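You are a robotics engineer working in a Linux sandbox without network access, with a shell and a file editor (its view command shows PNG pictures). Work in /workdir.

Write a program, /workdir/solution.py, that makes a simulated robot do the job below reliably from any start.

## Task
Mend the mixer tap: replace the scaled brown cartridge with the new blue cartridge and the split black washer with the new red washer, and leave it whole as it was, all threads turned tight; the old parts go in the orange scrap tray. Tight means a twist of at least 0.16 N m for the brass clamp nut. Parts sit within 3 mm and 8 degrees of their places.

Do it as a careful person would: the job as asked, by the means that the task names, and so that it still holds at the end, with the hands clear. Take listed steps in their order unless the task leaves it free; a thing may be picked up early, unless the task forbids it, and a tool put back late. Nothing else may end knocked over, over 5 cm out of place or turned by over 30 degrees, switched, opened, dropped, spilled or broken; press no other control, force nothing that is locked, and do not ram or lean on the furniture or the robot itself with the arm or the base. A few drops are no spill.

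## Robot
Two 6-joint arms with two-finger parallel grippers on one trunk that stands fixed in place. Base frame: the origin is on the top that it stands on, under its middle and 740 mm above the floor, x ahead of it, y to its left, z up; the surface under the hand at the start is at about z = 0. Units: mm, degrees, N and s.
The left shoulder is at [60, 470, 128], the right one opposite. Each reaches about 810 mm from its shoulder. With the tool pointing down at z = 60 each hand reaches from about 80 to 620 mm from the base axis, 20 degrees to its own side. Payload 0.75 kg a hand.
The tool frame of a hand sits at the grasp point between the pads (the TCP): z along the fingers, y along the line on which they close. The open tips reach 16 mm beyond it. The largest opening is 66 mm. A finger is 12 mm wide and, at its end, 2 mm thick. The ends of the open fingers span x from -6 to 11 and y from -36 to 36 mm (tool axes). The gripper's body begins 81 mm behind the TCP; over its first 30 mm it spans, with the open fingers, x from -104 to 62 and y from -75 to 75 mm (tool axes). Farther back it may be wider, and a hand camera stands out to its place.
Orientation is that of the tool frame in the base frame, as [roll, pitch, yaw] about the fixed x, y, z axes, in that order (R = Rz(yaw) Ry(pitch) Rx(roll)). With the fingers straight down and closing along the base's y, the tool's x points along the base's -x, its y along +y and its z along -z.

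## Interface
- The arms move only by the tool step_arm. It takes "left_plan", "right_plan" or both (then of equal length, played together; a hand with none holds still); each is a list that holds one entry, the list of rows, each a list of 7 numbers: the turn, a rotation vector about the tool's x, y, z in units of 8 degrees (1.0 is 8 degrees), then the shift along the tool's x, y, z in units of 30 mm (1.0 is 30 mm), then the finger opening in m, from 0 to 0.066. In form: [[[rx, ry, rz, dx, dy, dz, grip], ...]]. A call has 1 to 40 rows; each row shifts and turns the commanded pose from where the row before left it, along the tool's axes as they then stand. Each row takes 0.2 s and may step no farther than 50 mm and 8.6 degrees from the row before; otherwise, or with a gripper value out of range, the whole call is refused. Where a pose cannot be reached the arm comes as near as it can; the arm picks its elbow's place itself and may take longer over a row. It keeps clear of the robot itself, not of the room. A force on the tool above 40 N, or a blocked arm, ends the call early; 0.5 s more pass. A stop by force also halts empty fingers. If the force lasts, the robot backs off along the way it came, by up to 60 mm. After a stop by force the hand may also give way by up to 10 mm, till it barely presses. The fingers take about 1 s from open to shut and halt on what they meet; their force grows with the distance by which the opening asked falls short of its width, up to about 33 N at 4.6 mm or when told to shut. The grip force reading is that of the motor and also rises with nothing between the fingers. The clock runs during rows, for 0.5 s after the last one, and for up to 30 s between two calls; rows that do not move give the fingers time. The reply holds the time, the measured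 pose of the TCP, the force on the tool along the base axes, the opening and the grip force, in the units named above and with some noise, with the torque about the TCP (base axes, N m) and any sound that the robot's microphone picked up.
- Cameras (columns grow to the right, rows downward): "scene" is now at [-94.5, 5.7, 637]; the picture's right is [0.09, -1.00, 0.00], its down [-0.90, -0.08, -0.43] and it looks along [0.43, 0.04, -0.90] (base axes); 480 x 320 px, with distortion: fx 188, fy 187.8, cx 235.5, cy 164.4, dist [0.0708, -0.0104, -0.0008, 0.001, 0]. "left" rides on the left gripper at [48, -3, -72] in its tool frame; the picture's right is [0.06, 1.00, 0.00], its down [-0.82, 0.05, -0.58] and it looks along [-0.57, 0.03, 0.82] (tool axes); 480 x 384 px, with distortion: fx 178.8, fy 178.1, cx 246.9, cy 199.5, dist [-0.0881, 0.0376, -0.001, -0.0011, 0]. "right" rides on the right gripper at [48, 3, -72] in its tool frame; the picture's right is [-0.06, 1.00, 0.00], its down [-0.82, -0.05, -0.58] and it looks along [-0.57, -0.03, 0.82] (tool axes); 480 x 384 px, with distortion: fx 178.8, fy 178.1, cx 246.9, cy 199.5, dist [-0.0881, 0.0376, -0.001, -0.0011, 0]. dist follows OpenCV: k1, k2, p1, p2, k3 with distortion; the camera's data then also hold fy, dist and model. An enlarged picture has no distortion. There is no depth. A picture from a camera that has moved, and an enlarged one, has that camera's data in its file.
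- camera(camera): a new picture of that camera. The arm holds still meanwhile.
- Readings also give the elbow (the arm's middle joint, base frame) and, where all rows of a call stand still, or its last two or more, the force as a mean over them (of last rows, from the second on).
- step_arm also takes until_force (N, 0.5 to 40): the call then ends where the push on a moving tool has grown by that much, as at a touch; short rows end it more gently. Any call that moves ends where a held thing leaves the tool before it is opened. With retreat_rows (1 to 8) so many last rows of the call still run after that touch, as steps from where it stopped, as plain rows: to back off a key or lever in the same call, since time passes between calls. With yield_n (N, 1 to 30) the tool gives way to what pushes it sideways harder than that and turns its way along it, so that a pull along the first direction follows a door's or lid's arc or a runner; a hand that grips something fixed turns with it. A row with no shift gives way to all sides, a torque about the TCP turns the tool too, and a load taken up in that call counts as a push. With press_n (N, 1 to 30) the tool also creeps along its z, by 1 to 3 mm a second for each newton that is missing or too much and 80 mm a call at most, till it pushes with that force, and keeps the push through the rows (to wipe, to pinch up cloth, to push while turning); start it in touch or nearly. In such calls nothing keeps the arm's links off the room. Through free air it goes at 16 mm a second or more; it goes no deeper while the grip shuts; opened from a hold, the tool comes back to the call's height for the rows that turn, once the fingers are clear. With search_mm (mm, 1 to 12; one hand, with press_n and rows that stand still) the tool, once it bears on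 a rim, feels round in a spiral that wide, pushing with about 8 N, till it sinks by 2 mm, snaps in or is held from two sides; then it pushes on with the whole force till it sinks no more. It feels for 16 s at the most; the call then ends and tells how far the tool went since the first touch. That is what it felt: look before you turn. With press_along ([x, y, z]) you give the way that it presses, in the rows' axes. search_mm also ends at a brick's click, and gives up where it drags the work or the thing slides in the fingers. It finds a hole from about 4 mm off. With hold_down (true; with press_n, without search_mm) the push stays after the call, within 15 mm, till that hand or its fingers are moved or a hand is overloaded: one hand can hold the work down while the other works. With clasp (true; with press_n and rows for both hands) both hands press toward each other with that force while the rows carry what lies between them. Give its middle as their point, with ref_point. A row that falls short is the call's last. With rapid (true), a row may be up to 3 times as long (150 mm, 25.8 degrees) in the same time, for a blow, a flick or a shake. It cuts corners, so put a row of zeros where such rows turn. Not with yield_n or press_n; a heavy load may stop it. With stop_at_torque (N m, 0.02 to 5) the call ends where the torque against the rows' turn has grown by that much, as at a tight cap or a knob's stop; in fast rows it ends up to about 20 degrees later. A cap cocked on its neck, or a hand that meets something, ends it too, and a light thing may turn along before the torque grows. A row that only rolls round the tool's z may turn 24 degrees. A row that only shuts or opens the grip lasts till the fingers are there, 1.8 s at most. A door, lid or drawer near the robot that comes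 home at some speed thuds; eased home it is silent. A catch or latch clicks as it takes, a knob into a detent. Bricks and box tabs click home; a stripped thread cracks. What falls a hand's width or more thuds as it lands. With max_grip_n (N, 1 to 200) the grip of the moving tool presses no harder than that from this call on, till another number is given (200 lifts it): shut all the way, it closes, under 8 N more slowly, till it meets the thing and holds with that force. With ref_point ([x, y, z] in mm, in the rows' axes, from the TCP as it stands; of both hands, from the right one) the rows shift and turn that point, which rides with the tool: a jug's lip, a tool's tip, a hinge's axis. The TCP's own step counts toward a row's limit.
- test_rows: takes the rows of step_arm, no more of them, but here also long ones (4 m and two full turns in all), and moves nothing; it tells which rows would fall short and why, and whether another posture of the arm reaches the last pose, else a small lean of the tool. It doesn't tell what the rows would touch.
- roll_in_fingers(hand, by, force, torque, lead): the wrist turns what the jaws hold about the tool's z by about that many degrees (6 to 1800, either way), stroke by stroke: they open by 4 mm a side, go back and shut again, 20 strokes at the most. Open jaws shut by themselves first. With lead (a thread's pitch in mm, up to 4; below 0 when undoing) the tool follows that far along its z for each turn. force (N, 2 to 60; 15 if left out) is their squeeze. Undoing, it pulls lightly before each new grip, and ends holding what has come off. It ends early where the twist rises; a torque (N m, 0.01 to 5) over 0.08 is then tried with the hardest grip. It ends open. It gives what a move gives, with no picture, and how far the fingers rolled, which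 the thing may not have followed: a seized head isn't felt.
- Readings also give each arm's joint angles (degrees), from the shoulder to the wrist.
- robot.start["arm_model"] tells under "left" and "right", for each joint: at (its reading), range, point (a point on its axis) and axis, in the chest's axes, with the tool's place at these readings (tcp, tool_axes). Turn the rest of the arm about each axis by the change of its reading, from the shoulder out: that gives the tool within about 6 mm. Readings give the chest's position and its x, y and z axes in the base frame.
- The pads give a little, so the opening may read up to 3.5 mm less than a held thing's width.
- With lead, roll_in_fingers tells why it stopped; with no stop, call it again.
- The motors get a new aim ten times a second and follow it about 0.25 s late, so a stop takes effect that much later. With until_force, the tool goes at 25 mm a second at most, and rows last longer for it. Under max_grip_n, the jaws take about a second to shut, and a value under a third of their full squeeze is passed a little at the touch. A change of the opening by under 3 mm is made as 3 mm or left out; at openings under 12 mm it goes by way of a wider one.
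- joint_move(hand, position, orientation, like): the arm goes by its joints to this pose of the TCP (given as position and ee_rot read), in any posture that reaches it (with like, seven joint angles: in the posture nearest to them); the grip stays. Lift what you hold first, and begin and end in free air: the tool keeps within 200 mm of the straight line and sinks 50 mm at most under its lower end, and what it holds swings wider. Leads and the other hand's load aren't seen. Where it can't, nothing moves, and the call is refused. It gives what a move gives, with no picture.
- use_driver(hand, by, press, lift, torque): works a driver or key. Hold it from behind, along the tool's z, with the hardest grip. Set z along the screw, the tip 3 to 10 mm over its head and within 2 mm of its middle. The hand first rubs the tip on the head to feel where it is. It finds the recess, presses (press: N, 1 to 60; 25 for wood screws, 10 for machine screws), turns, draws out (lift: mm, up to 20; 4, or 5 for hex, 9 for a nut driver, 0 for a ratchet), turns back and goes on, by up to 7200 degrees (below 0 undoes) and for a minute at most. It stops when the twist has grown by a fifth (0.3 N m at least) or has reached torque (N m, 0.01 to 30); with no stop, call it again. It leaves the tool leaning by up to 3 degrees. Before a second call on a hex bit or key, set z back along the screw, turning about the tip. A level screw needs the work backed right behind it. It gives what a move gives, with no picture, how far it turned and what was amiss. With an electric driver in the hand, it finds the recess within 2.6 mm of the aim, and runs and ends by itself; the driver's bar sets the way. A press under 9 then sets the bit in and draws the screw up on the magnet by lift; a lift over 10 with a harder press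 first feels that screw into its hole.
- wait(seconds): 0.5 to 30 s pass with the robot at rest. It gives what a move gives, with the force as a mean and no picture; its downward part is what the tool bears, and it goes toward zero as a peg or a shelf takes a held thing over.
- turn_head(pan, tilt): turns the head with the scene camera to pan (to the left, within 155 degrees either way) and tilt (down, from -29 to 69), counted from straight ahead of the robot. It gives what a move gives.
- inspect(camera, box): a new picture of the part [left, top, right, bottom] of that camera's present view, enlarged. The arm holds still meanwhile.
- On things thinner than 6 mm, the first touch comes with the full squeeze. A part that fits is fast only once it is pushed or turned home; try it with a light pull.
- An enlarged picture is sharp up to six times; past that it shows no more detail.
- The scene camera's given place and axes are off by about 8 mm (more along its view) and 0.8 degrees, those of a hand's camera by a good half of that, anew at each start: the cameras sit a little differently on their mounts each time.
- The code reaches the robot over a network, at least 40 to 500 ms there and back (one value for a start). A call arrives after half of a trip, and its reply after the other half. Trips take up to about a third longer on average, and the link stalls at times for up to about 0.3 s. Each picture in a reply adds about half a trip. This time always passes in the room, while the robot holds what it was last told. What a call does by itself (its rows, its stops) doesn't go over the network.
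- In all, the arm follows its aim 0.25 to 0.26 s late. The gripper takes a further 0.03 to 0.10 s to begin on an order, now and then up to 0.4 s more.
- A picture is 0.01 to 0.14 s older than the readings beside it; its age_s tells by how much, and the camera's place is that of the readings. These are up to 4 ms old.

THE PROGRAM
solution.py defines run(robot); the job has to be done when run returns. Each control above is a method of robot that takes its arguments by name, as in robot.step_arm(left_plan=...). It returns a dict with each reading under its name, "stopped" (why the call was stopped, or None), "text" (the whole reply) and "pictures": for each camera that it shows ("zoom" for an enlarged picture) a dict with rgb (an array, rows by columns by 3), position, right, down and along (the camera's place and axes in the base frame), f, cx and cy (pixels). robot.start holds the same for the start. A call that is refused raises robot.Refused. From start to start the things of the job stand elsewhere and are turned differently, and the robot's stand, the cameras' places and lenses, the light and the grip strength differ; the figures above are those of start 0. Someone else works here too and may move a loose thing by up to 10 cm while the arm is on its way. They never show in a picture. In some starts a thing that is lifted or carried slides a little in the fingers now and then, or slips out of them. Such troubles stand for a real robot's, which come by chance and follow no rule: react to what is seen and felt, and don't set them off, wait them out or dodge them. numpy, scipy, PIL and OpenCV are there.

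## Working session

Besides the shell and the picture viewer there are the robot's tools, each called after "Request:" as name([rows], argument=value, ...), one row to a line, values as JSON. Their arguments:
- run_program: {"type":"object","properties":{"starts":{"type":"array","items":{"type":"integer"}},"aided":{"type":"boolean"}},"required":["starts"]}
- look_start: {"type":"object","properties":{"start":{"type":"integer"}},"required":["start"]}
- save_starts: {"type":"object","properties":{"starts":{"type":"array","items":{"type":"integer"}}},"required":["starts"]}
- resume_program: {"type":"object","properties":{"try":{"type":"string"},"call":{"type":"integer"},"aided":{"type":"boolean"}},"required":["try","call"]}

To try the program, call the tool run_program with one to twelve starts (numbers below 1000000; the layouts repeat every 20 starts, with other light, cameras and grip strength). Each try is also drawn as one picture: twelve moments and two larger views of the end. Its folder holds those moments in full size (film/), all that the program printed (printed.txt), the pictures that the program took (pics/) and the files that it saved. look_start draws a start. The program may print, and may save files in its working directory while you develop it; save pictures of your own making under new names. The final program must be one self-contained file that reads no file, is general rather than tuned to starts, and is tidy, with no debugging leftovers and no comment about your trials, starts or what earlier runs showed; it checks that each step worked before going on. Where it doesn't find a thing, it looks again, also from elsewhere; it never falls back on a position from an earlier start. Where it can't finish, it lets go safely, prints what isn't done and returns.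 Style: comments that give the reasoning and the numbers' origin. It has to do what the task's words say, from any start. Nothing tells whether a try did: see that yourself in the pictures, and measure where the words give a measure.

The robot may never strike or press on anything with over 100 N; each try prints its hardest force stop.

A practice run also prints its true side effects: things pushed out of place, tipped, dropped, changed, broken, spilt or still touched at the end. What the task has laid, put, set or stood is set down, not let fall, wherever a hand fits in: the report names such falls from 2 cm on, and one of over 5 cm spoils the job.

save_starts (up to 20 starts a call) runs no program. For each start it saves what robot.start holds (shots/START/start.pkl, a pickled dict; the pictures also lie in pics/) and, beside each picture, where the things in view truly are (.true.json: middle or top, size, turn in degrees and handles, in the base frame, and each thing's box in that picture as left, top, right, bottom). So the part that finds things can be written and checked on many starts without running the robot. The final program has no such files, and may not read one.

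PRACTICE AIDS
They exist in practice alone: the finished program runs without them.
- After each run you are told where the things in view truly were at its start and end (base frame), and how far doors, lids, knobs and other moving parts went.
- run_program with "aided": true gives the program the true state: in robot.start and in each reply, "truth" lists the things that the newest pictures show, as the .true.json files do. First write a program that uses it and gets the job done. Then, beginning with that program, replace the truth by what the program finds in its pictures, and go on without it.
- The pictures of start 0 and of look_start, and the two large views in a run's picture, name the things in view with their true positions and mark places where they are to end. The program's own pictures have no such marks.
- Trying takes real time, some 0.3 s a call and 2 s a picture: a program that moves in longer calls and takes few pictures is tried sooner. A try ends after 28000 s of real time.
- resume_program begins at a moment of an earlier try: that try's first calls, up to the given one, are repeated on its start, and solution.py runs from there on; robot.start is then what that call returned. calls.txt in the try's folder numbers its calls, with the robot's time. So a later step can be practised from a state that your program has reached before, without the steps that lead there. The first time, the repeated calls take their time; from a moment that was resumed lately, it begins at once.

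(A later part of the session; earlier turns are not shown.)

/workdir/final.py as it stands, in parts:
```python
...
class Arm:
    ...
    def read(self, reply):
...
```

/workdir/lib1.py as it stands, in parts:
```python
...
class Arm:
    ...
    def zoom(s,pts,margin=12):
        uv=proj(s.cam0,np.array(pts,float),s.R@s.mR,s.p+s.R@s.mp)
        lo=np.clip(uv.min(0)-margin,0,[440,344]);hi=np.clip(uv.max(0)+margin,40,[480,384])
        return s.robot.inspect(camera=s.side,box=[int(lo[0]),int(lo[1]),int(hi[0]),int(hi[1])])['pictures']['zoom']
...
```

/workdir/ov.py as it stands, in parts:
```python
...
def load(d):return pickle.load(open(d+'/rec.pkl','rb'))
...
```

View /tmp/m.png

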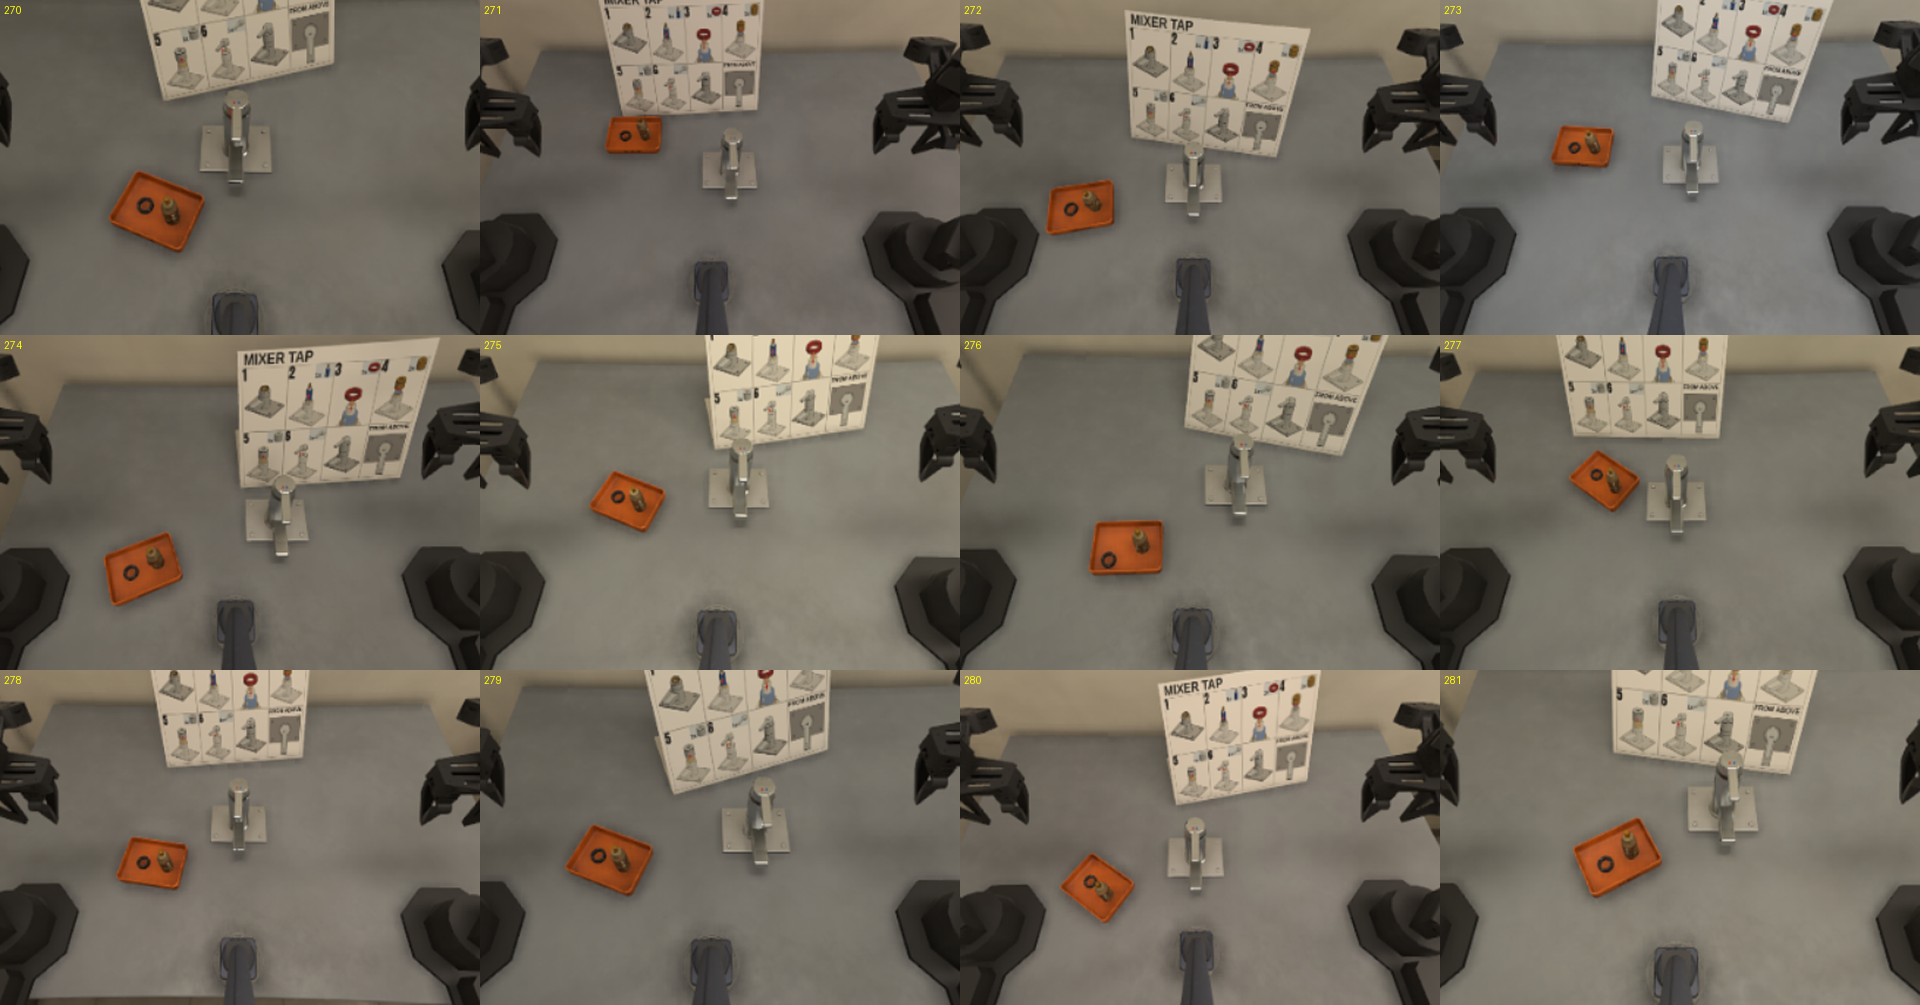

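```bash
cd /workdir && for s in $(seq 270 281); do echo "$s: $(awk '{print $4}' runs/066_start$s/calls.txt | sort | uniq -c | tr -s ' \n' ' ') | pics $(ls runs/066_start$s/pics/*.png | wc -l)"; grep -v -E 'step_arm$|inspect$' runs/066_start$s/calls.txt | awk '{printf "%s@%ds ", substr($4,1,4), $2}'; echo; done; ls runs/066_start273/pics | head -20; cat dev.py | head -80
```

```text
270:  1 camera 84 inspect 449 step_arm 1 turn_head  | pics 88
turn@6s came@6s 
271:  1 camera 97 inspect 459 step_arm 1 turn_head  | pics 101
turn@6s came@6s 
272:  1 camera 84 inspect 440 step_arm 1 turn_head  | pics 88
turn@5s came@5s 
273:  1 camera 99 inspect 528 step_arm 1 turn_head  | pics 103
turn@6s came@6s 
274:  1 camera 98 inspect 429 step_arm 1 turn_head  | pics 102
turn@5s came@5s 
275:  1 camera 97 inspect 498 step_arm 1 turn_head  | pics 101
turn@5s came@5s 
276:  1 camera 98 inspect 458 step_arm 1 turn_head  | pics 102
turn@5s came@5s 
277:  1 camera 84 inspect 415 step_arm 1 turn_head  | pics 88
turn@5s came@5s 
278:  1 camera 92 inspect 461 step_arm 1 turn_head  | pics 96
turn@6s came@7s 
279:  1 camera 97 inspect 416 step_arm 1 turn_head  | pics 101
turn@5s came@6s 
280:  1 camera 95 inspect 385 step_arm 1 turn_head  | pics 99
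turn@5s came@5s 
281:  1 camera 100 inspect 445 step_arm 1 turn_head  | pics 104
turn@5s came@5s 
000_left.json
000_left.png
000_right.json
000_right.png
000_scene.json
000_scene.png
005_scene.json
005_scene.png
006_zoom.json
006_zoom.png
008_zoom.json
008_zoom.png
012_zoom.json
012_zoom.png
014_zoom.json
014_zoom.png
018_zoom.json
018_zoom.png
021_zoom.json
021_zoom.png

# ======== dev hooks ========
import pickle,time,traceback,sys,functools
np.set_printoptions(precision=1,suppress=True,linewidth=250,floatmode='fixed')
LOG=open('log.txt','w');MOV=open('moves.txt','w');REC=[];ST=dict(t=0,depth=0,n=0,truth={},path=[])
def log(*a): print('%4d %5.0f'%(ST['n'],ST['t']),' '*ST['depth'],*a,file=LOG,flush=True)
def short(x):
    if isinstance(x,Part):return x.name
    if isinstance(x,Arm):return x.side[0]
    if isinstance(x,Pose):return 'P%s y%.0f t%.1f m%.2f'%(x.p,x.yaw,x.tilt,x.match)
    if isinstance(x,np.ndarray):return str(x) if x.ndim==1 else 'R%.0f'%heading(x@FINGERS_DOWN)
    if isinstance(x,(Shape,View)):return ''
    if isinstance(x,(tuple,list)):return '('+' '.join(short(y) for y in x)+')'
    if isinstance(x,float):return '%.2f'%x
    return str(x)[:40]
def trace(cls,name):
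    f=getattr(cls,name)
    @functools.wraps(f)
    def g(self,*a,**k):
        log('>',name,*[short(x) for x in a]);ST['depth']+=1;ST['path'].append(name+':'+','.join(x.name for x in a if isinstance(x,Part)))
        try:r=f(self,*a,**k)
        except Exception as e:log('!!',name,type(e).__name__,e);raise
        finally:ST['depth']-=1;ST['path'].pop()
        if r is not None:log('<',name,short(r))
        return r
    setattr(cls,name,g)
for c in(Bench,Job):
    for n,f in list(vars(c).items()):
        if callable(f) and not isinstance(f,staticmethod) and n not in('__init__','travel','sight','scene','measure','tiles','candidates','in_tray','looker','taker','table_grasp','hover','overlook','grasp','hand_for','way_to','at_tap','roll','stroke','grip_nut','grip','let_go','rest','rise','press','run','attempt','leads','round_about','plausible','find','on_table','free_of'):trace(c,n)
_fit=fit
def vd(view):return dict(rgb=view.rgb.astype(np.uint8),f=view.f,centre=view.centre,R=view.R,p=view.p,hand=view.hand)
def fit(view,shape,pose,*a,**k):
    r=_fit(view,shape,pose,*a,**k)
    REC.append(dict(v=vd(view),shape=shape.__dict__,guess=ST.get('guess',pose).__dict__.copy(),start=pose.__dict__.copy(),pose=r.__dict__.copy(),args=[x.__dict__ if isinstance(x,Pose) else x for x in a],kw={n:x.__dict__ if isinstance(x,Pose) else x for n,x in k.items()},path='/'.join(ST['path']),n=ST['n'],truth=ST['truth'],opt=ST.get('opt')))
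    g=ST.pop('guess',pose);log('fit#%d'%(len(REC)-1),'s%.2f'%pose.match,short(r),'d',r.p-g.p,'rot',angles(r.R@g.R.T))
    return r
_sight=Bench.sight
def sight(self,arm,shape,guess,*a,**k):ST['guess']=guess;ST['opt']=(a,k);return _sight(self,arm,shape,guess,*a,**k)
Bench.sight=sight
_look=Arm.look
def look(self,*a):
    p0=self.p;v=_look(self,*a);print(ST['n'],self.side[0],'look drift',self.p-p0,file=MOV,flush=True);ST['last']=v;return v
Arm.look=look
_search=search
def search(view,shape,gs,*a,**k):
    r=_search(view,shape,gs,*a,**k);pose=gs[0]
    if shape in(MARK,LEAFLET):
        REC.append(dict(v=vd(view),shape=shape.__dict__,guess=pose.__dict__.copy(),start=pose.__dict__.copy(),pose=r.__dict__.copy(),args=[x.__dict__ if isinstance(x,Pose) else x for x in a],kw={n:x.__dict__ if isinstance(x,Pose) else x for n,x in k.items()},path='/'.join(ST['path'])+'/search',n=ST['n'],truth=ST['truth']));log('search#%d'%(len(REC)-1),short(r))
    return r
_move=Arm.move
def move(self,p,yaw=None,pace=30.,push=None,**k):
    p0=self.p;_move(self,p,yaw,pace,push,**k)
    R=self.in_reach(np.array(p),upright(yaw) if np.ndim(yaw)==0 else yaw) if yaw is not None else self.R
    print(ST['n'],self.side[0],'to',np.array(p),'d',p-p0,'err',self.p-p,'rot',angles(self.R@R.T),'push',push,'F',self.force,'lag',np.array2string(self.aim-self.q,precision=2),file=MOV,flush=True)
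    if push is not None:log('push',push,'to',np.array(p),'err',self.p-p,'F',self.force,'op',self.opening)
Arm.move=move
_lu=Arm.line_up
def line_up(self,p,R):
    n=ST['n'];_lu(self,p,R);log('lined',ST['n']-n,self.p-p)
Arm.line_up=line_up
_fingers=Arm.fingers
def fingers(self,o,f=None):
    p0=self.p;_fingers(self,o,f);print(ST['n'],self.side[0],'fingers',o,'drift',self.p-p0,file=MOV,flush=True)
    if o==0:log('shut',self.side[0],self.opening,'at',self.p,'yaw %.0f'%self.yaw)
Arm.fingers=fingers
_roll=Job.roll
def roll(self,arm,by,**k):
    _roll(self,arm,by,**k)
    if arm.grip==0:log('roll',round(by),'twist',arm.twist,'p',arm.p,'F',arm.force,'q5 %.1f aim %.1f'%(arm.q[5],arm.aim[5]),'op',arm.opening)
Job.roll=roll
import random
INJ=dict(p=0.0,most=1,only=('new cartridge',),rng=None,done=0)
_send=Arm.send
def send(self,rows,**k):
    r=INJ['rng'];h=self.holding
    if h and not k and INJ['done']<INJ['most'] and sum(np.linalg.norm(x[3:6]) for x in rows)*30>15 and (not INJ['only'] or h.name in INJ['only']) and np.hypot(*(self.p-ST['job'].tap[self].p)[:2])>60 and r.random()<INJ['p']:
        INJ['done']+=1;n=r.randrange(len(rows));w=min(.066,(self.opening+6)/1000)
        self.holding=None;_send(self,rows[:n]+[x[:6]+[w] for x in (rows+self.still(3))[n:n+3]]);self.aim=self.q.copy();self.holding=h
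        log('!! INJECT',h.name,self.p,'/'.join(ST['path']));return _send(self,self.still(9))
    _send(self,rows,**k)
```

View /workdir/runs/066_start273/film.png

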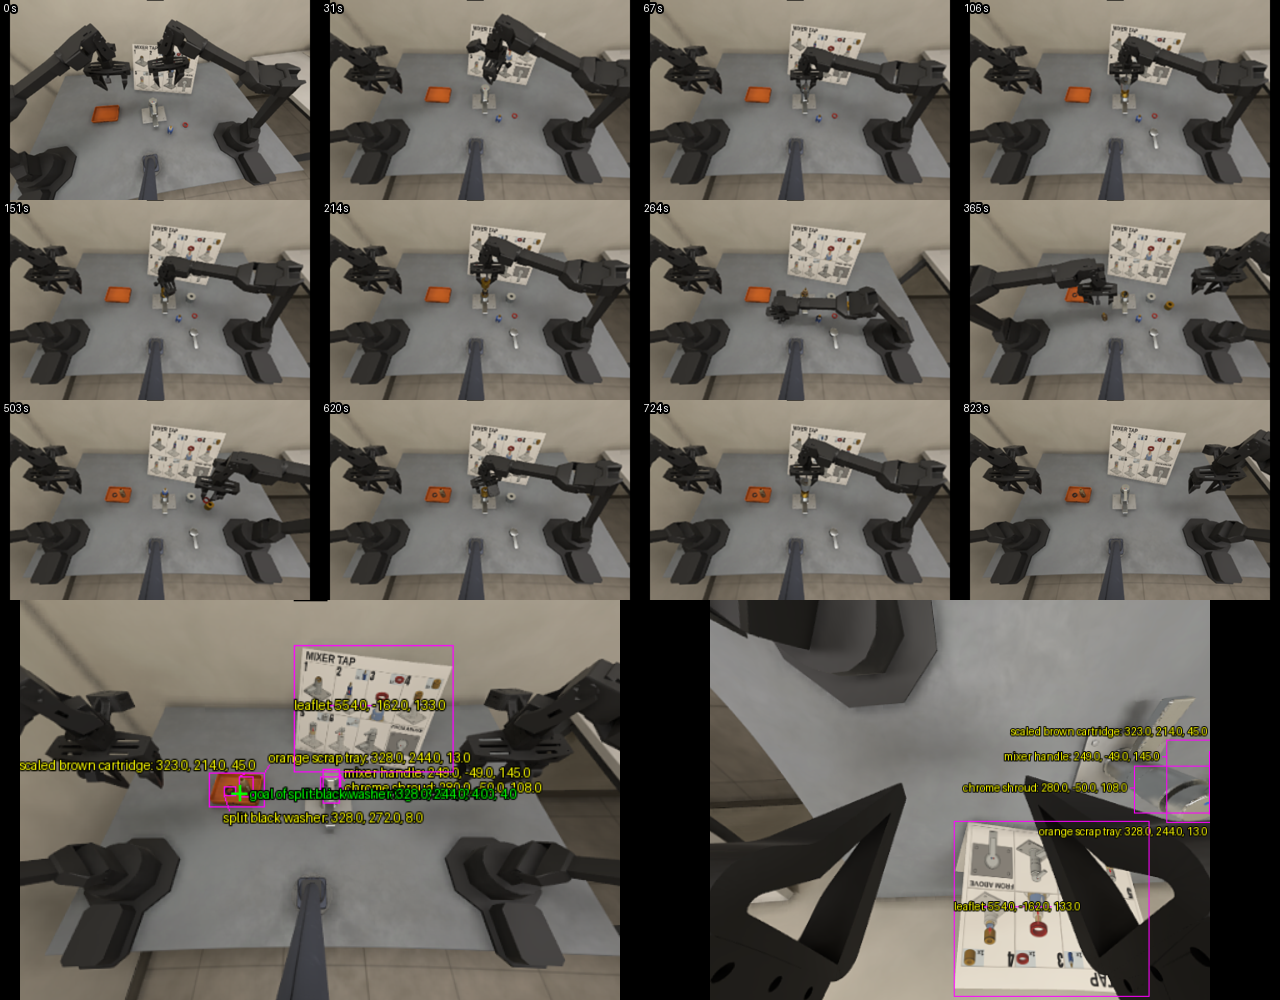

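Request:
run_program(starts=[282,283,284,285,286,287,288,289,290,291,292,293])

```text
start 282: the program ran to its end; ended at 737 s after 589 calls; force stops 1, the hardest at 40 N; side effects: none; picture: runs/067_start282/film.png
truly, at the start (base frame, mm): new blue cartridge middle [154.0, -116.0, 41.0], turned -81.0 degrees; new red washer middle [224.0, -211.0, 4.0], turned 60.0 degrees; chrome shroud middle [280.0, -50.0, 108.0], turned -90.0 degrees; mixer handle middle [249.0, -50.0, 145.0], turned -90.0 degrees; scrap tray top [185.0, 256.0, 4.0], turned -96.0 degrees; leaflet middle [491.0, 2.0, 133.0], turned -94.0 degrees; orange scrap tray middle [185.0, 256.0, 13.0], turned -96.0 degrees
truly, at the end (base frame, mm): new blue cartridge middle [278.0, -50.0, 107.0], turned -91.0 degrees; new red washer middle [279.0, -50.0, 120.0], turned 72.0 degrees; chrome shroud middle [280.0, -50.0, 108.0], turned -90.0 degrees; mixer handle middle [250.0, -49.0, 145.0], turned -92.0 degrees; scaled brown cartridge middle [174.0, 224.0, 45.0], turned -44.0 degrees; split black washer middle [184.0, 287.0, 8.0], turned 0.0 degrees; scrap tray top [185.0, 256.0, 4.0], turned -96.0 degrees; orange scrap tray middle [185.0, 256.0, 13.0], turned -96.0 degrees
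The tap is mended, and the old parts are in the tray.

start 283: the program ran to its end; ended at 755 s after 630 calls; force stops 0; side effects: none; picture: runs/067_start283/film.png
truly, at the start (base frame, mm): new blue cartridge middle [299.0, -272.0, 41.0], turned -156.0 degrees; new red washer middle [184.0, -147.0, 4.0], turned 82.0 degrees; chrome shroud middle [330.0, -50.0, 108.0], turned -90.0 degrees; mixer handle middle [299.0, -50.0, 145.0], turned -90.0 degrees; scrap tray top [185.0, 193.0, 4.0], turned -94.0 degrees; orange scrap tray middle [185.0, 193.0, 13.0], turned -94.0 degrees; leaflet middle [622.0, -69.0, 133.0], turned -78.0 degrees
truly, at the end (base frame, mm): new blue cartridge middle [328.0, -50.0, 107.0], turned -91.0 degrees; new red washer middle [330.0, -51.0, 120.0], turned 86.0 degrees; chrome shroud middle [330.0, -50.0, 108.0], turned -90.0 degrees; mixer handle middle [299.0, -50.0, 145.0], turned -90.0 degrees; scaled brown cartridge middle [181.0, 166.0, 45.0], turned -149.0 degrees; split black washer middle [186.0, 224.0, 8.0], turned -16.0 degrees; scrap tray top [185.0, 193.0, 4.0], turned -94.0 degrees; orange scrap tray middle [185.0, 193.0, 13.0], turned -94.0 degrees
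The tap is mended, and the old parts are in the tray.

start 284: the program ran to its end; ended at 693 s after 570 calls; force stops 0; side effects: none; picture: runs/067_start284/film.png
truly, at the start (base frame, mm): new blue cartridge middle [245.0, -234.0, 41.0], turned 122.0 degrees; new red washer middle [323.0, -104.0, 4.0], turned -51.0 degrees; chrome shroud middle [330.0, 50.0, 108.0], turned -90.0 degrees; mixer handle middle [300.0, 50.0, 145.0], turned -90.0 degrees; scrap tray top [180.0, 213.0, 4.0], turned -63.0 degrees; orange scrap tray middle [180.0, 213.0, 13.0], turned -63.0 degrees; leaflet middle [577.0, 112.0, 133.0], turned -110.0 degrees
truly, at the end (base frame, mm): new blue cartridge middle [329.0, 50.0, 107.0], turned -91.0 degrees; new red washer middle [330.0, 50.0, 120.0], turned -59.0 degrees; chrome shroud middle [330.0, 50.0, 108.0], turned -90.0 degrees; mixer handle middle [300.0, 50.0, 145.0], turned -91.0 degrees; scaled brown cartridge middle [189.0, 187.0, 45.0], turned -128.0 degrees; split black washer middle [167.0, 239.0, 8.0], turned -120.0 degrees; scrap tray top [180.0, 213.0, 4.0], turned -63.0 degrees; orange scrap tray middle [180.0, 213.0, 13.0], turned -63.0 degrees
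The tap is mended, and the old parts are in the tray.

start 285: the program ran to its end; ended at 618 s after 518 calls; force stops 0; side effects: none; picture: runs/067_start285/film.png
truly, at the start (base frame, mm): new blue cartridge middle [101.0, -144.0, 41.0], turned 82.0 degrees; new red washer middle [373.0, -112.0, 4.0], turned -155.0 degrees; chrome shroud middle [330.0, 0.0, 108.0], turned -90.0 degrees; mixer handle middle [299.0, 0.0, 145.0], turned -90.0 degrees; scrap tray top [176.0, 138.0, 4.0], turned -69.0 degrees; orange scrap tray middle [176.0, 138.0, 13.0], turned -69.0 degrees; leaflet middle [529.0, 85.0, 133.0], turned -89.0 degrees
truly, at the end (base frame, mm): new red washer middle [329.0, -1.0, 120.0], turned -66.0 degrees; chrome shroud middle [330.0, 0.0, 108.0], turned -89.0 degrees; mixer handle middle [300.0, 1.0, 145.0], turned -92.0 degrees; scaled brown cartridge middle [186.0, 113.0, 45.0], turned -121.0 degrees; split black washer middle [168.0, 168.0, 8.0], turned -165.0 degrees; scrap tray top [176.0, 137.0, 4.0], turned -69.0 degrees; orange scrap tray middle [176.0, 137.0, 13.0], turned -69.0 degrees
The tap is mended, and the old parts are in the tray.

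start 286: the program ran to its end; ended at 685 s after 551 calls; force stops 0; side effects: none; picture: runs/067_start286/film.png
truly, at the start (base frame, mm): new blue cartridge middle [141.0, -213.0, 41.0], turned 115.0 degrees; new red washer middle [216.0, -268.0, 4.0], turned -72.0 degrees; chrome shroud middle [180.0, -50.0, 108.0], turned -90.0 degrees; mixer handle middle [149.0, -50.0, 145.0], turned -90.0 degrees; scrap tray top [147.0, 260.0, 4.0], turned -95.0 degrees; leaflet middle [459.0, -134.0, 133.0], turned -72.0 degrees; orange scrap tray middle [147.0, 260.0, 13.0], turned -95.0 degrees
truly, at the end (base frame, mm): new blue cartridge middle [178.0, -50.0, 107.0], turned -89.0 degrees; new red washer middle [180.0, -51.0, 120.0], turned -119.0 degrees; chrome shroud middle [180.0, -50.0, 108.0], turned -90.0 degrees; mixer handle middle [150.0, -51.0, 145.0], turned -88.0 degrees; scaled brown cartridge middle [143.0, 230.0, 45.0], turned -92.0 degrees; split black washer middle [150.0, 292.0, 8.0], turned 180.0 degrees; scrap tray top [147.0, 262.0, 4.0], turned -95.0 degrees; orange scrap tray middle [147.0, 262.0, 13.0], turned -95.0 degrees; leaflet middle [459.0, -134.0, 133.0], turned -72.0 degrees
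The tap is mended, and the old parts are in the tray.

start 287: the program ran to its end; ended at 658 s after 502 calls; force stops 0; side effects: none; picture: runs/067_start287/film.png
truly, at the start (base frame, mm): new blue cartridge middle [237.0, 75.0, 41.0], turned 101.0 degrees; new red washer middle [76.0, -253.0, 4.0], turned 8.0 degrees; chrome shroud middle [180.0, -50.0, 108.0], turned -90.0 degrees; mixer handle middle [149.0, -50.0, 145.0], turned -90.0 degrees; scrap tray top [193.0, 217.0, 4.0], turned -125.0 degrees; leaflet middle [412.0, -37.0, 133.0], turned -94.0 degrees; orange scrap tray middle [193.0, 217.0, 13.0], turned -125.0 degrees
truly, at the end (base frame, mm): new blue cartridge middle [178.0, -50.0, 107.0], turned -88.0 degrees; chrome shroud middle [180.0, -50.0, 108.0], turned -90.0 degrees; mixer handle middle [150.0, -51.0, 145.0], turned -88.0 degrees; scaled brown cartridge middle [183.0, 184.0, 45.0], turned -74.0 degrees; split black washer middle [216.0, 235.0, 8.0], turned -30.0 degrees; scrap tray top [203.0, 211.0, 4.0], turned -126.0 degrees; orange scrap tray middle [203.0, 211.0, 13.0], turned -126.0 degrees; leaflet middle [412.0, -37.0, 133.0], turned -94.0 degrees
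The tap is mended, and the old parts are in the tray.

start 288: the program ran to its end; ended at 778 s after 583 calls; force stops 0; side effects: none; picture: runs/067_start288/film.png
truly, at the start (base frame, mm): new blue cartridge middle [416.0, -177.0, 41.0], turned 123.0 degrees; new red washer middle [278.0, -239.0, 4.0], turned -155.0 degrees; chrome shroud middle [330.0, -100.0, 108.0], turned -90.0 degrees; mixer handle middle [299.0, -100.0, 145.0], turned -90.0 degrees; scrap tray top [287.0, 160.0, 4.0], turned -74.0 degrees; orange scrap tray middle [287.0, 160.0, 13.0], turned -74.0 degrees; leaflet middle [670.0, -227.0, 133.0], turned -92.0 degrees
truly, at the end (base frame, mm): new red washer middle [330.0, -100.0, 120.0], turned -153.0 degrees; chrome shroud middle [330.0, -100.0, 108.0], turned -90.0 degrees; mixer handle middle [300.0, -101.0, 145.0], turned -88.0 degrees; scaled brown cartridge middle [294.0, 137.0, 45.0], turned -135.0 degrees; split black washer middle [279.0, 193.0, 8.0], turned -151.0 degrees; scrap tray top [287.0, 161.0, 4.0], turned -74.0 degrees; orange scrap tray middle [287.0, 161.0, 13.0], turned -74.0 degrees
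The tap is mended, and the old parts are in the tray.

start 289: the program ran to its end; ended at 732 s after 561 calls; force stops 0; side effects: none; picture: runs/067_start289/film.png
truly, at the start (base frame, mm): new blue cartridge middle [157.0, -159.0, 41.0], turned -97.0 degrees; new red washer middle [301.0, -284.0, 4.0], turned -8.0 degrees; chrome shroud middle [330.0, -50.0, 108.0], turned -90.0 degrees; mixer handle middle [299.0, -50.0, 145.0], turned -90.0 degrees; scrap tray top [260.0, 108.0, 4.0], turned -127.0 degrees; orange scrap tray middle [260.0, 108.0, 13.0], turned -127.0 degrees; leaflet middle [561.0, -25.0, 133.0], turned -75.0 degrees
truly, at the end (base frame, mm): new blue cartridge middle [329.0, -50.0, 107.0], turned -90.0 degrees; new red washer middle [330.0, -50.0, 120.0], turned -9.0 degrees; chrome shroud middle [330.0, -50.0, 108.0], turned -90.0 degrees; mixer handle middle [299.0, -50.0, 145.0], turned -90.0 degrees; scaled brown cartridge middle [240.0, 84.0, 45.0], turned -72.0 degrees; split black washer middle [276.0, 136.0, 8.0], turned 180.0 degrees; scrap tray top [259.0, 108.0, 4.0], turned -127.0 degrees; orange scrap tray middle [259.0, 108.0, 13.0], turned -127.0 degrees
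The tap is mended, and the old parts are in the tray.

start 290: the program ran to its end; ended at 630 s after 508 calls; force stops 0; side effects: none; picture: runs/067_start290/film.png
truly, at the start (base frame, mm): new blue cartridge middle [143.0, -43.0, 41.0], turned -92.0 degrees; new red washer middle [375.0, -165.0, 4.0], turned 98.0 degrees; chrome shroud middle [330.0, 0.0, 108.0], turned -90.0 degrees; mixer handle middle [299.0, 0.0, 145.0], turned -90.0 degrees; scrap tray top [194.0, 145.0, 4.0], turned -112.0 degrees; orange scrap tray middle [194.0, 145.0, 13.0], turned -112.0 degrees; leaflet middle [600.0, -8.0, 133.0], turned -74.0 degrees
truly, at the end (base frame, mm): new blue cartridge middle [329.0, 0.0, 107.0], turned -90.0 degrees; new red washer middle [329.0, 0.0, 120.0], turned 67.0 degrees; chrome shroud middle [330.0, 0.0, 108.0], turned -90.0 degrees; mixer handle middle [299.0, 0.0, 145.0], turned -90.0 degrees; scaled brown cartridge middle [178.0, 119.0, 45.0], turned -48.0 degrees; split black washer middle [199.0, 179.0, 8.0], turned -27.0 degrees; scrap tray top [190.0, 149.0, 4.0], turned -109.0 degrees; orange scrap tray middle [190.0, 149.0, 13.0], turned -109.0 degrees
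The tap is mended, and the old parts are in the tray.

start 291: the program ran to its end; ended at 775 s after 546 calls; force stops 0; side effects: none; picture: runs/067_start291/film.png
truly, at the start (base frame, mm): new blue cartridge middle [377.0, -132.0, 41.0], turned 72.0 degrees; new red washer middle [252.0, -215.0, 4.0], turned 10.0 degrees; chrome shroud middle [280.0, -50.0, 108.0], turned -90.0 degrees; mixer handle middle [249.0, -50.0, 145.0], turned -90.0 degrees; scrap tray top [386.0, 223.0, 4.0], turned -89.0 degrees; orange scrap tray middle [386.0, 223.0, 13.0], turned -89.0 degrees; leaflet middle [568.0, 68.0, 133.0], turned -86.0 degrees
truly, at the end (base frame, mm): new red washer middle [279.0, -50.0, 120.0], turned 8.0 degrees; chrome shroud middle [280.0, -50.0, 108.0], turned -90.0 degrees; mixer handle middle [249.0, -49.0, 145.0], turned -91.0 degrees; scaled brown cartridge middle [387.0, 193.0, 45.0], turned -29.0 degrees; split black washer middle [386.0, 255.0, 8.0], turned 0.0 degrees; scrap tray top [387.0, 223.0, 4.0], turned -89.0 degrees; orange scrap tray middle [387.0, 223.0, 13.0], turned -89.0 degrees
The tap is mended, and the old parts are in the tray.

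start 292: the program ran to its end; ended at 694 s after 496 calls; force stops 0; side effects: none; picture: runs/067_start292/film.png
truly, at the start (base frame, mm): new blue cartridge middle [61.0, -126.0, 41.0], turned -164.0 degrees; new red washer middle [80.0, -29.0, 4.0], turned 107.0 degrees; chrome shroud middle [230.0, 0.0, 108.0], turned -90.0 degrees; mixer handle middle [199.0, 0.0, 145.0], turned -90.0 degrees; scrap tray top [162.0, 278.0, 4.0], turned -80.0 degrees; orange scrap tray middle [162.0, 278.0, 13.0], turned -80.0 degrees; leaflet middle [433.0, -40.0, 133.0], turned -99.0 degrees
truly, at the end (base frame, mm): chrome shroud middle [230.0, 0.0, 108.0], turned -90.0 degrees; mixer handle middle [200.0, 0.0, 145.0], turned -90.0 degrees; scaled brown cartridge middle [163.0, 250.0, 45.0], turned -137.0 degrees; split black washer middle [159.0, 307.0, 8.0], turned -164.0 degrees; scrap tray top [163.0, 278.0, 4.0], turned -80.0 degrees; orange scrap tray middle [163.0, 278.0, 13.0], turned -80.0 degrees; leaflet middle [433.0, -40.0, 133.0], turned -99.0 degrees
The tap is mended, and the old parts are in the tray.

start 293: the program ran to its end; ended at 702 s after 588 calls; force stops 0; side effects: none; picture: runs/067_start293/film.png
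truly, at the start (base frame, mm): new blue cartridge middle [150.0, -126.0, 41.0], turned -114.0 degrees; new red washer middle [180.0, -229.0, 4.0], turned 1.0 degrees; chrome shroud middle [280.0, -50.0, 108.0], turned -90.0 degrees; mixer handle middle [249.0, -50.0, 145.0], turned -90.0 degrees; scrap tray top [327.0, 245.0, 4.0], turned -94.0 degrees; orange scrap tray middle [327.0, 245.0, 13.0], turned -94.0 degrees; leaflet middle [554.0, -162.0, 133.0], turned -104.0 degrees
truly, at the end (base frame, mm): new blue cartridge middle [278.0, -50.0, 107.0], turned -92.0 degrees; new red washer middle [279.0, -51.0, 120.0], turned -2.0 degrees; chrome shroud middle [280.0, -50.0, 108.0], turned -90.0 degrees; mixer handle middle [250.0, -49.0, 145.0], turned -92.0 degrees; scaled brown cartridge middle [320.0, 217.0, 45.0], turned -48.0 degrees; split black washer middle [326.0, 279.0, 8.0], turned -28.0 degrees; scrap tray top [325.0, 247.0, 4.0], turned -92.0 degrees; orange scrap tray middle [325.0, 247.0, 13.0], turned -92.0 degrees; leaflet middle [554.0, -162.0, 133.0], turned -104.0 degrees
The tap is mended, and the old parts are in the tray.
```

```bash
cd /workdir && python3 - <<'E'
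from PIL import Image, ImageDraw
import glob,json,os
import numpy as np
ims=[]
for s in range(282,294):
    f=sorted(glob.glob(f'runs/067_start{s}/film/*.png'))[-1]
    im=Image.open(f).convert('RGB'); 
    w,h=im.size
    im=im.crop((int(w*.18),int(h*.18),int(w*.82),int(h*.85))).resize((480,335),Image.LANCZOS)
    ImageDraw.Draw(im).text((4,4),str(s),fill='yellow'); ims.append(im)
m=Image.new('RGB',(480*4,335*3))
for i,im in enumerate(ims): m.paste(im,(480*(i%4),335*(i//4)))
m.save('/tmp/m.png')
print(open(sorted(glob.glob('runs/067_start282/pics/*zoom.json'))[0]).read()[:600])
for d in sorted(glob.glob('runs/06[67]_start*')):
    js=sorted(glob.glob(d+'/pics/*zoom.json'))
    sc=[os.path.basename(j)[:3] for j in js if json.load(open(j))['position'][2]>520]
    print(d[-3:],len(js),'scene zooms',len(sc),' '.join(sc))
E
grep -n "def locate" -A62 s5_bench.py
```

```text
{"position": [-88.1, -0.0, 642.4], "right": [-0.0004, -1.0, 0.0], "down": [-0.8663, 0.0004, -0.4996], "along": [0.4996, -0.0002, -0.8663], "f": 731.2, "cx": 241.7, "cy": 220.2, "age_s": 0.091}
270 84 scene zooms 2 006 038
271 97 scene zooms 2 006 037
272 84 scene zooms 2 006 042
273 99 scene zooms 2 006 041
274 98 scene zooms 2 006 040
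275 97 scene zooms 2 006 040
276 98 scene zooms 2 006 038
277 84 scene zooms 2 006 041
278 92 scene zooms 2 006 045
279 97 scene zooms 2 006 037
280 95 scene zooms 2 006 038
281 100 scene zooms 2 006 040
282 102 scene zooms 2 006 039
283 106 scene zooms 2 006 038
284 98 scene zooms 2 006 040
285 85 scene zooms 2 006 040
286 98 scene zooms 2 006 041
287 85 scene zooms 2 006 040
288 97 scene zooms 2 006 038
289 96 scene zooms 2 006 039
290 86 scene zooms 2 006 039
291 97 scene zooms 2 006 043
292 84 scene zooms 2 006 041
293 103 scene zooms 2 006 040
331:    def locate(self, arm, part):
332-        """Finds a part where it was last seen or, if it has moved, wherever it is now.
333-
334-        It gives the arm that has seen it: each arm reads places a few mm differently.
335-        """
336-        for guess in self.leads(arm, part):
337-            looker = self.looker(arm, guess)
338-            if not looker.holding and looker.grip < WIDE:
339-                looker.fingers(WIDE)
340-            pose = self.confirm(looker, part, guess)
341-            if pose:
342-                part.pose, part.sure = pose, pose.tilt < 45
343-                return looker
344-        part.pose, part.missed = None, part.missed + 1
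345-        raise Trouble("the %s is not in sight" % part.name)
346-
347-    # -- handling --
348-
349-    def grasp(self, arm, part, pose, tips, pitches, without=(), shut=False):
350-        """The best hand pose to take a part with the fingertips that far above its foot, or None."""
351-        options = []
352-        for twist in part.twists if part.twists and not shut else ALL_ROUND:
353-            yaw = twist + (pose.yaw + 180 if part.twists else 0)
354-            for pitch in pitches:
355-                R = upright(yaw) @ turn([0, pitch, 0])
356-                tip = pose([0, 0, tips + 5 * abs(np.sin(np.radians(pitch)))])
357-                cost = abs(pitch) * 0.8 + abs(twist) / (15 if part.twists else 45)    # in mm of room
358-                options.append((tip - R @ [PAD_X, 0, TIP], R, cost))
359-        return self.room.best(arm, options, 0 if shut else self.ajar(part), [part, *without])
360-
361-    def table_grasp(self, arm, part, pose, turning=False, without=()):
362-        """The best hand pose to take a part off the table at pose, or None.
363-
364-        Over a fallen part the hand leans towards its top, so that leaning the other way gives it a
365-        quarter turn. The hand's block clears the table up to 41 degrees, and its camera up to 49.
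366-        Unless it has to be turning, a grip that only serves to move the part will do as well.
367-        """
368-        if pose.tilt < 45:
369-            return self.grasp(arm, part, pose, part.tips, range(-32, 33, 8), without)
370-        leans = [(41, 0), (-49, 180)] if part.height > 10 else []     # a washer topples by itself
371-        ways, options = [(yaw, 0) for yaw in ALL_ROUND], []
372-        if pose.tilt < 135:                   # rolled round its axis, the hand avoids what stands beside it
373-            ways = [(pose.towards_top, roll) for roll in (0, -10, 10, -20, 20)]
374-            leans += [(pitch, side) for pitch in (0, -15, 15, -30, 30) for side in (0, 180) if not turning]
375-        tips = oblong(5, self.ajar(part) / 2 + 2, 1) + [PAD_X, 0, TIP]
376-        for pitch, side in leans:
377-            for yaw, roll in ways:
378-                R = turn(pose.R[:, 2] * roll) @ upright(yaw + side) @ turn([0, pitch, 0])
379-                p = pose(part.middle) - R @ [PAD_X, 0, TIP - 5]
380-                p[2] = max(p[2], 3 - (tips @ R[2]).min())         # the fingertips stay off the table
381-                cost = abs(wrap(yaw + side)) / 45 + abs(roll) / 2
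382-                options.append((p, R, cost if abs(pitch) > 40 else cost + 30 + abs(pitch) / 5))
383-        return self.room.best(arm, options, self.ajar(part), [part, *without])
384-
385-    @staticmethod
386-    def ajar(part):
387-        """The opening that leaves 9 mm on either side of a part."""
388-        return min(WIDE, 2 * part.radius + 18)
389-
390-    def grip(self, arm, part, pose):
391-        """Shuts the fingers on a part that stands at pose."""
392-        arm.fingers(0, part.squeeze)
393-        if not part.least_width < arm.opening < 2 * part.radius + 4.5:  # a cartridge's rib adds 3 mm
```

View /tmp/m.png

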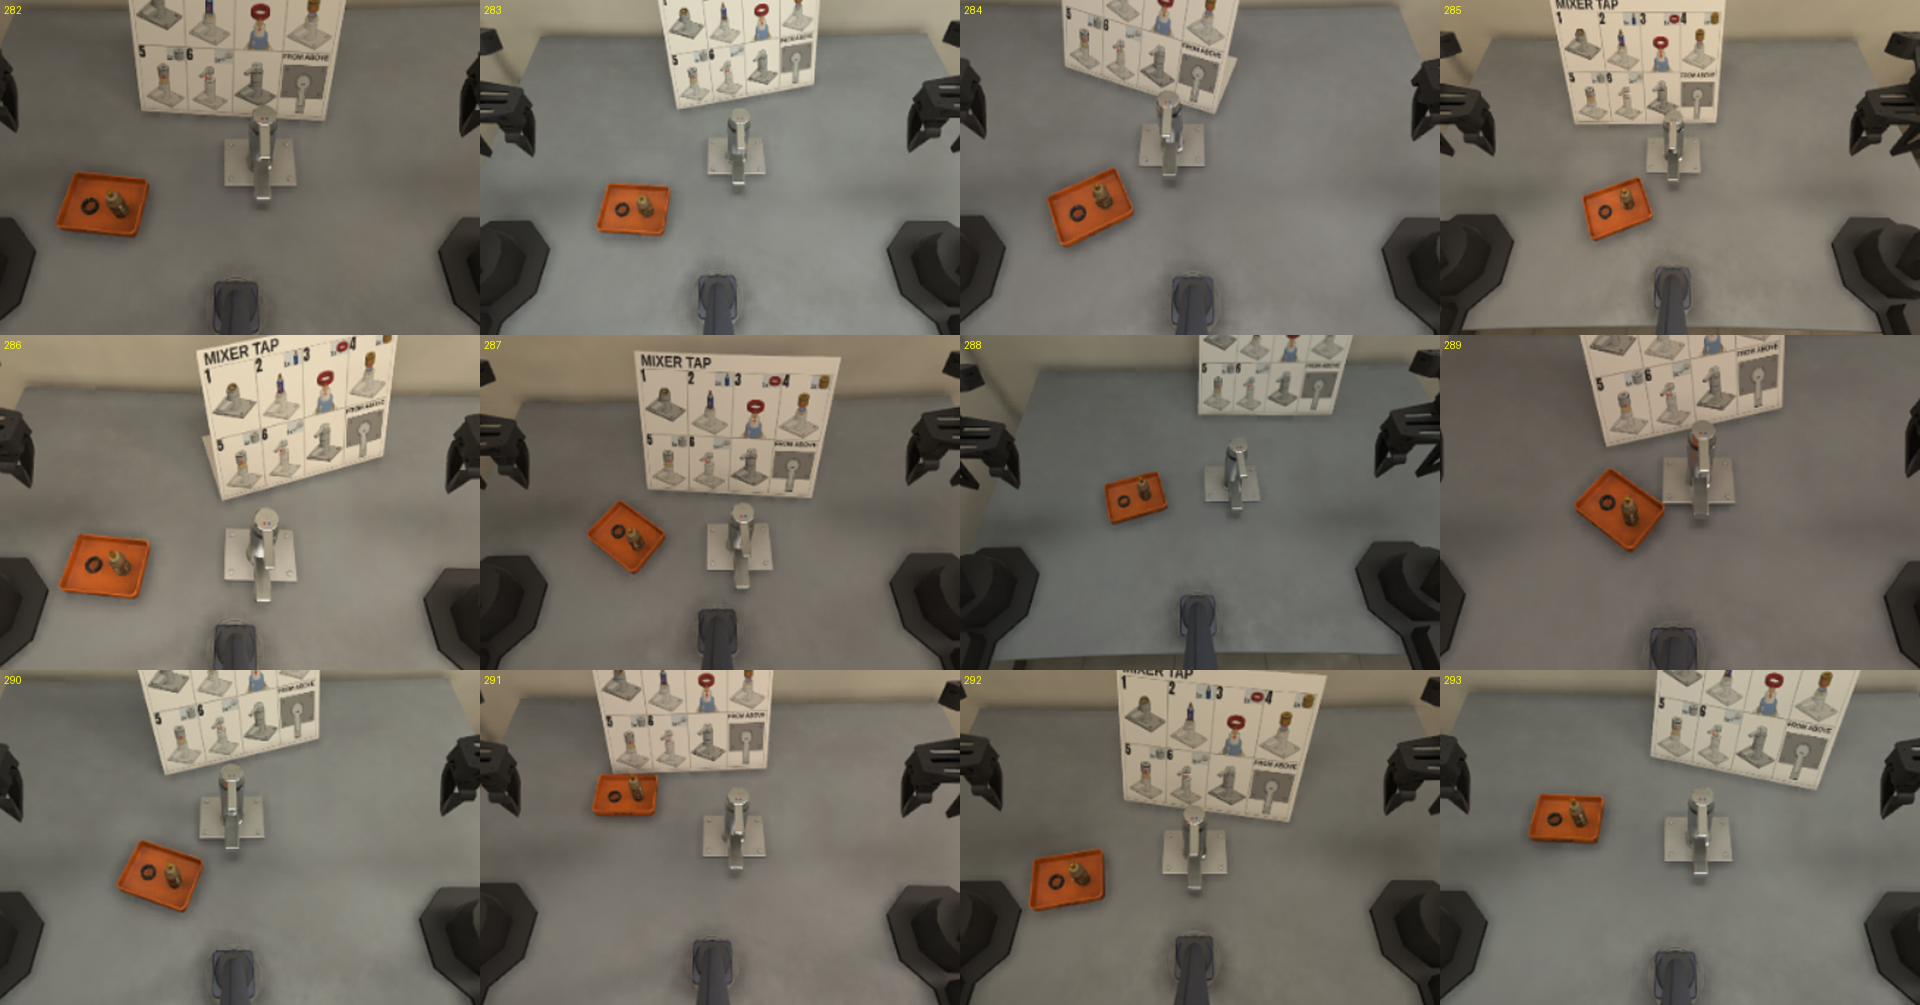

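```bash
cd /workdir && cat > sheet.py <<'E'
import sys,glob,os,json
from PIL import Image, ImageDraw
d,out=sys.argv[1],sys.argv[2]
fs=sorted(glob.glob(f'runs/{d}/pics/*zoom.png'),key=lambda f:int(os.path.basename(f).split('_')[0]))[8:]
W,H,C=150,130,12
m=Image.new('RGB',(W*C,H*((len(fs)+C-1)//C)))
for i,f in enumerate(fs):
    im=Image.open(f).convert('RGB'); im.thumbnail((W-2,H-2),Image.LANCZOS)
    ImageDraw.Draw(im).text((2,2),os.path.basename(f).split('_')[0],fill='yellow')
    m.paste(im,(W*(i%C),H*(i//C)))
m.save(out)
E
python3 sheet.py 067_start282 /tmp/a.png; python3 sheet.py 067_start283 /tmp/b.png; python3 sheet.py 066_start278 /tmp/c.png; python3 sheet.py 067_start293 /tmp/d.png; grep -n -i -E 'stop|force' runs/067_start282/calls.txt | head
```

```text
(no output)
```

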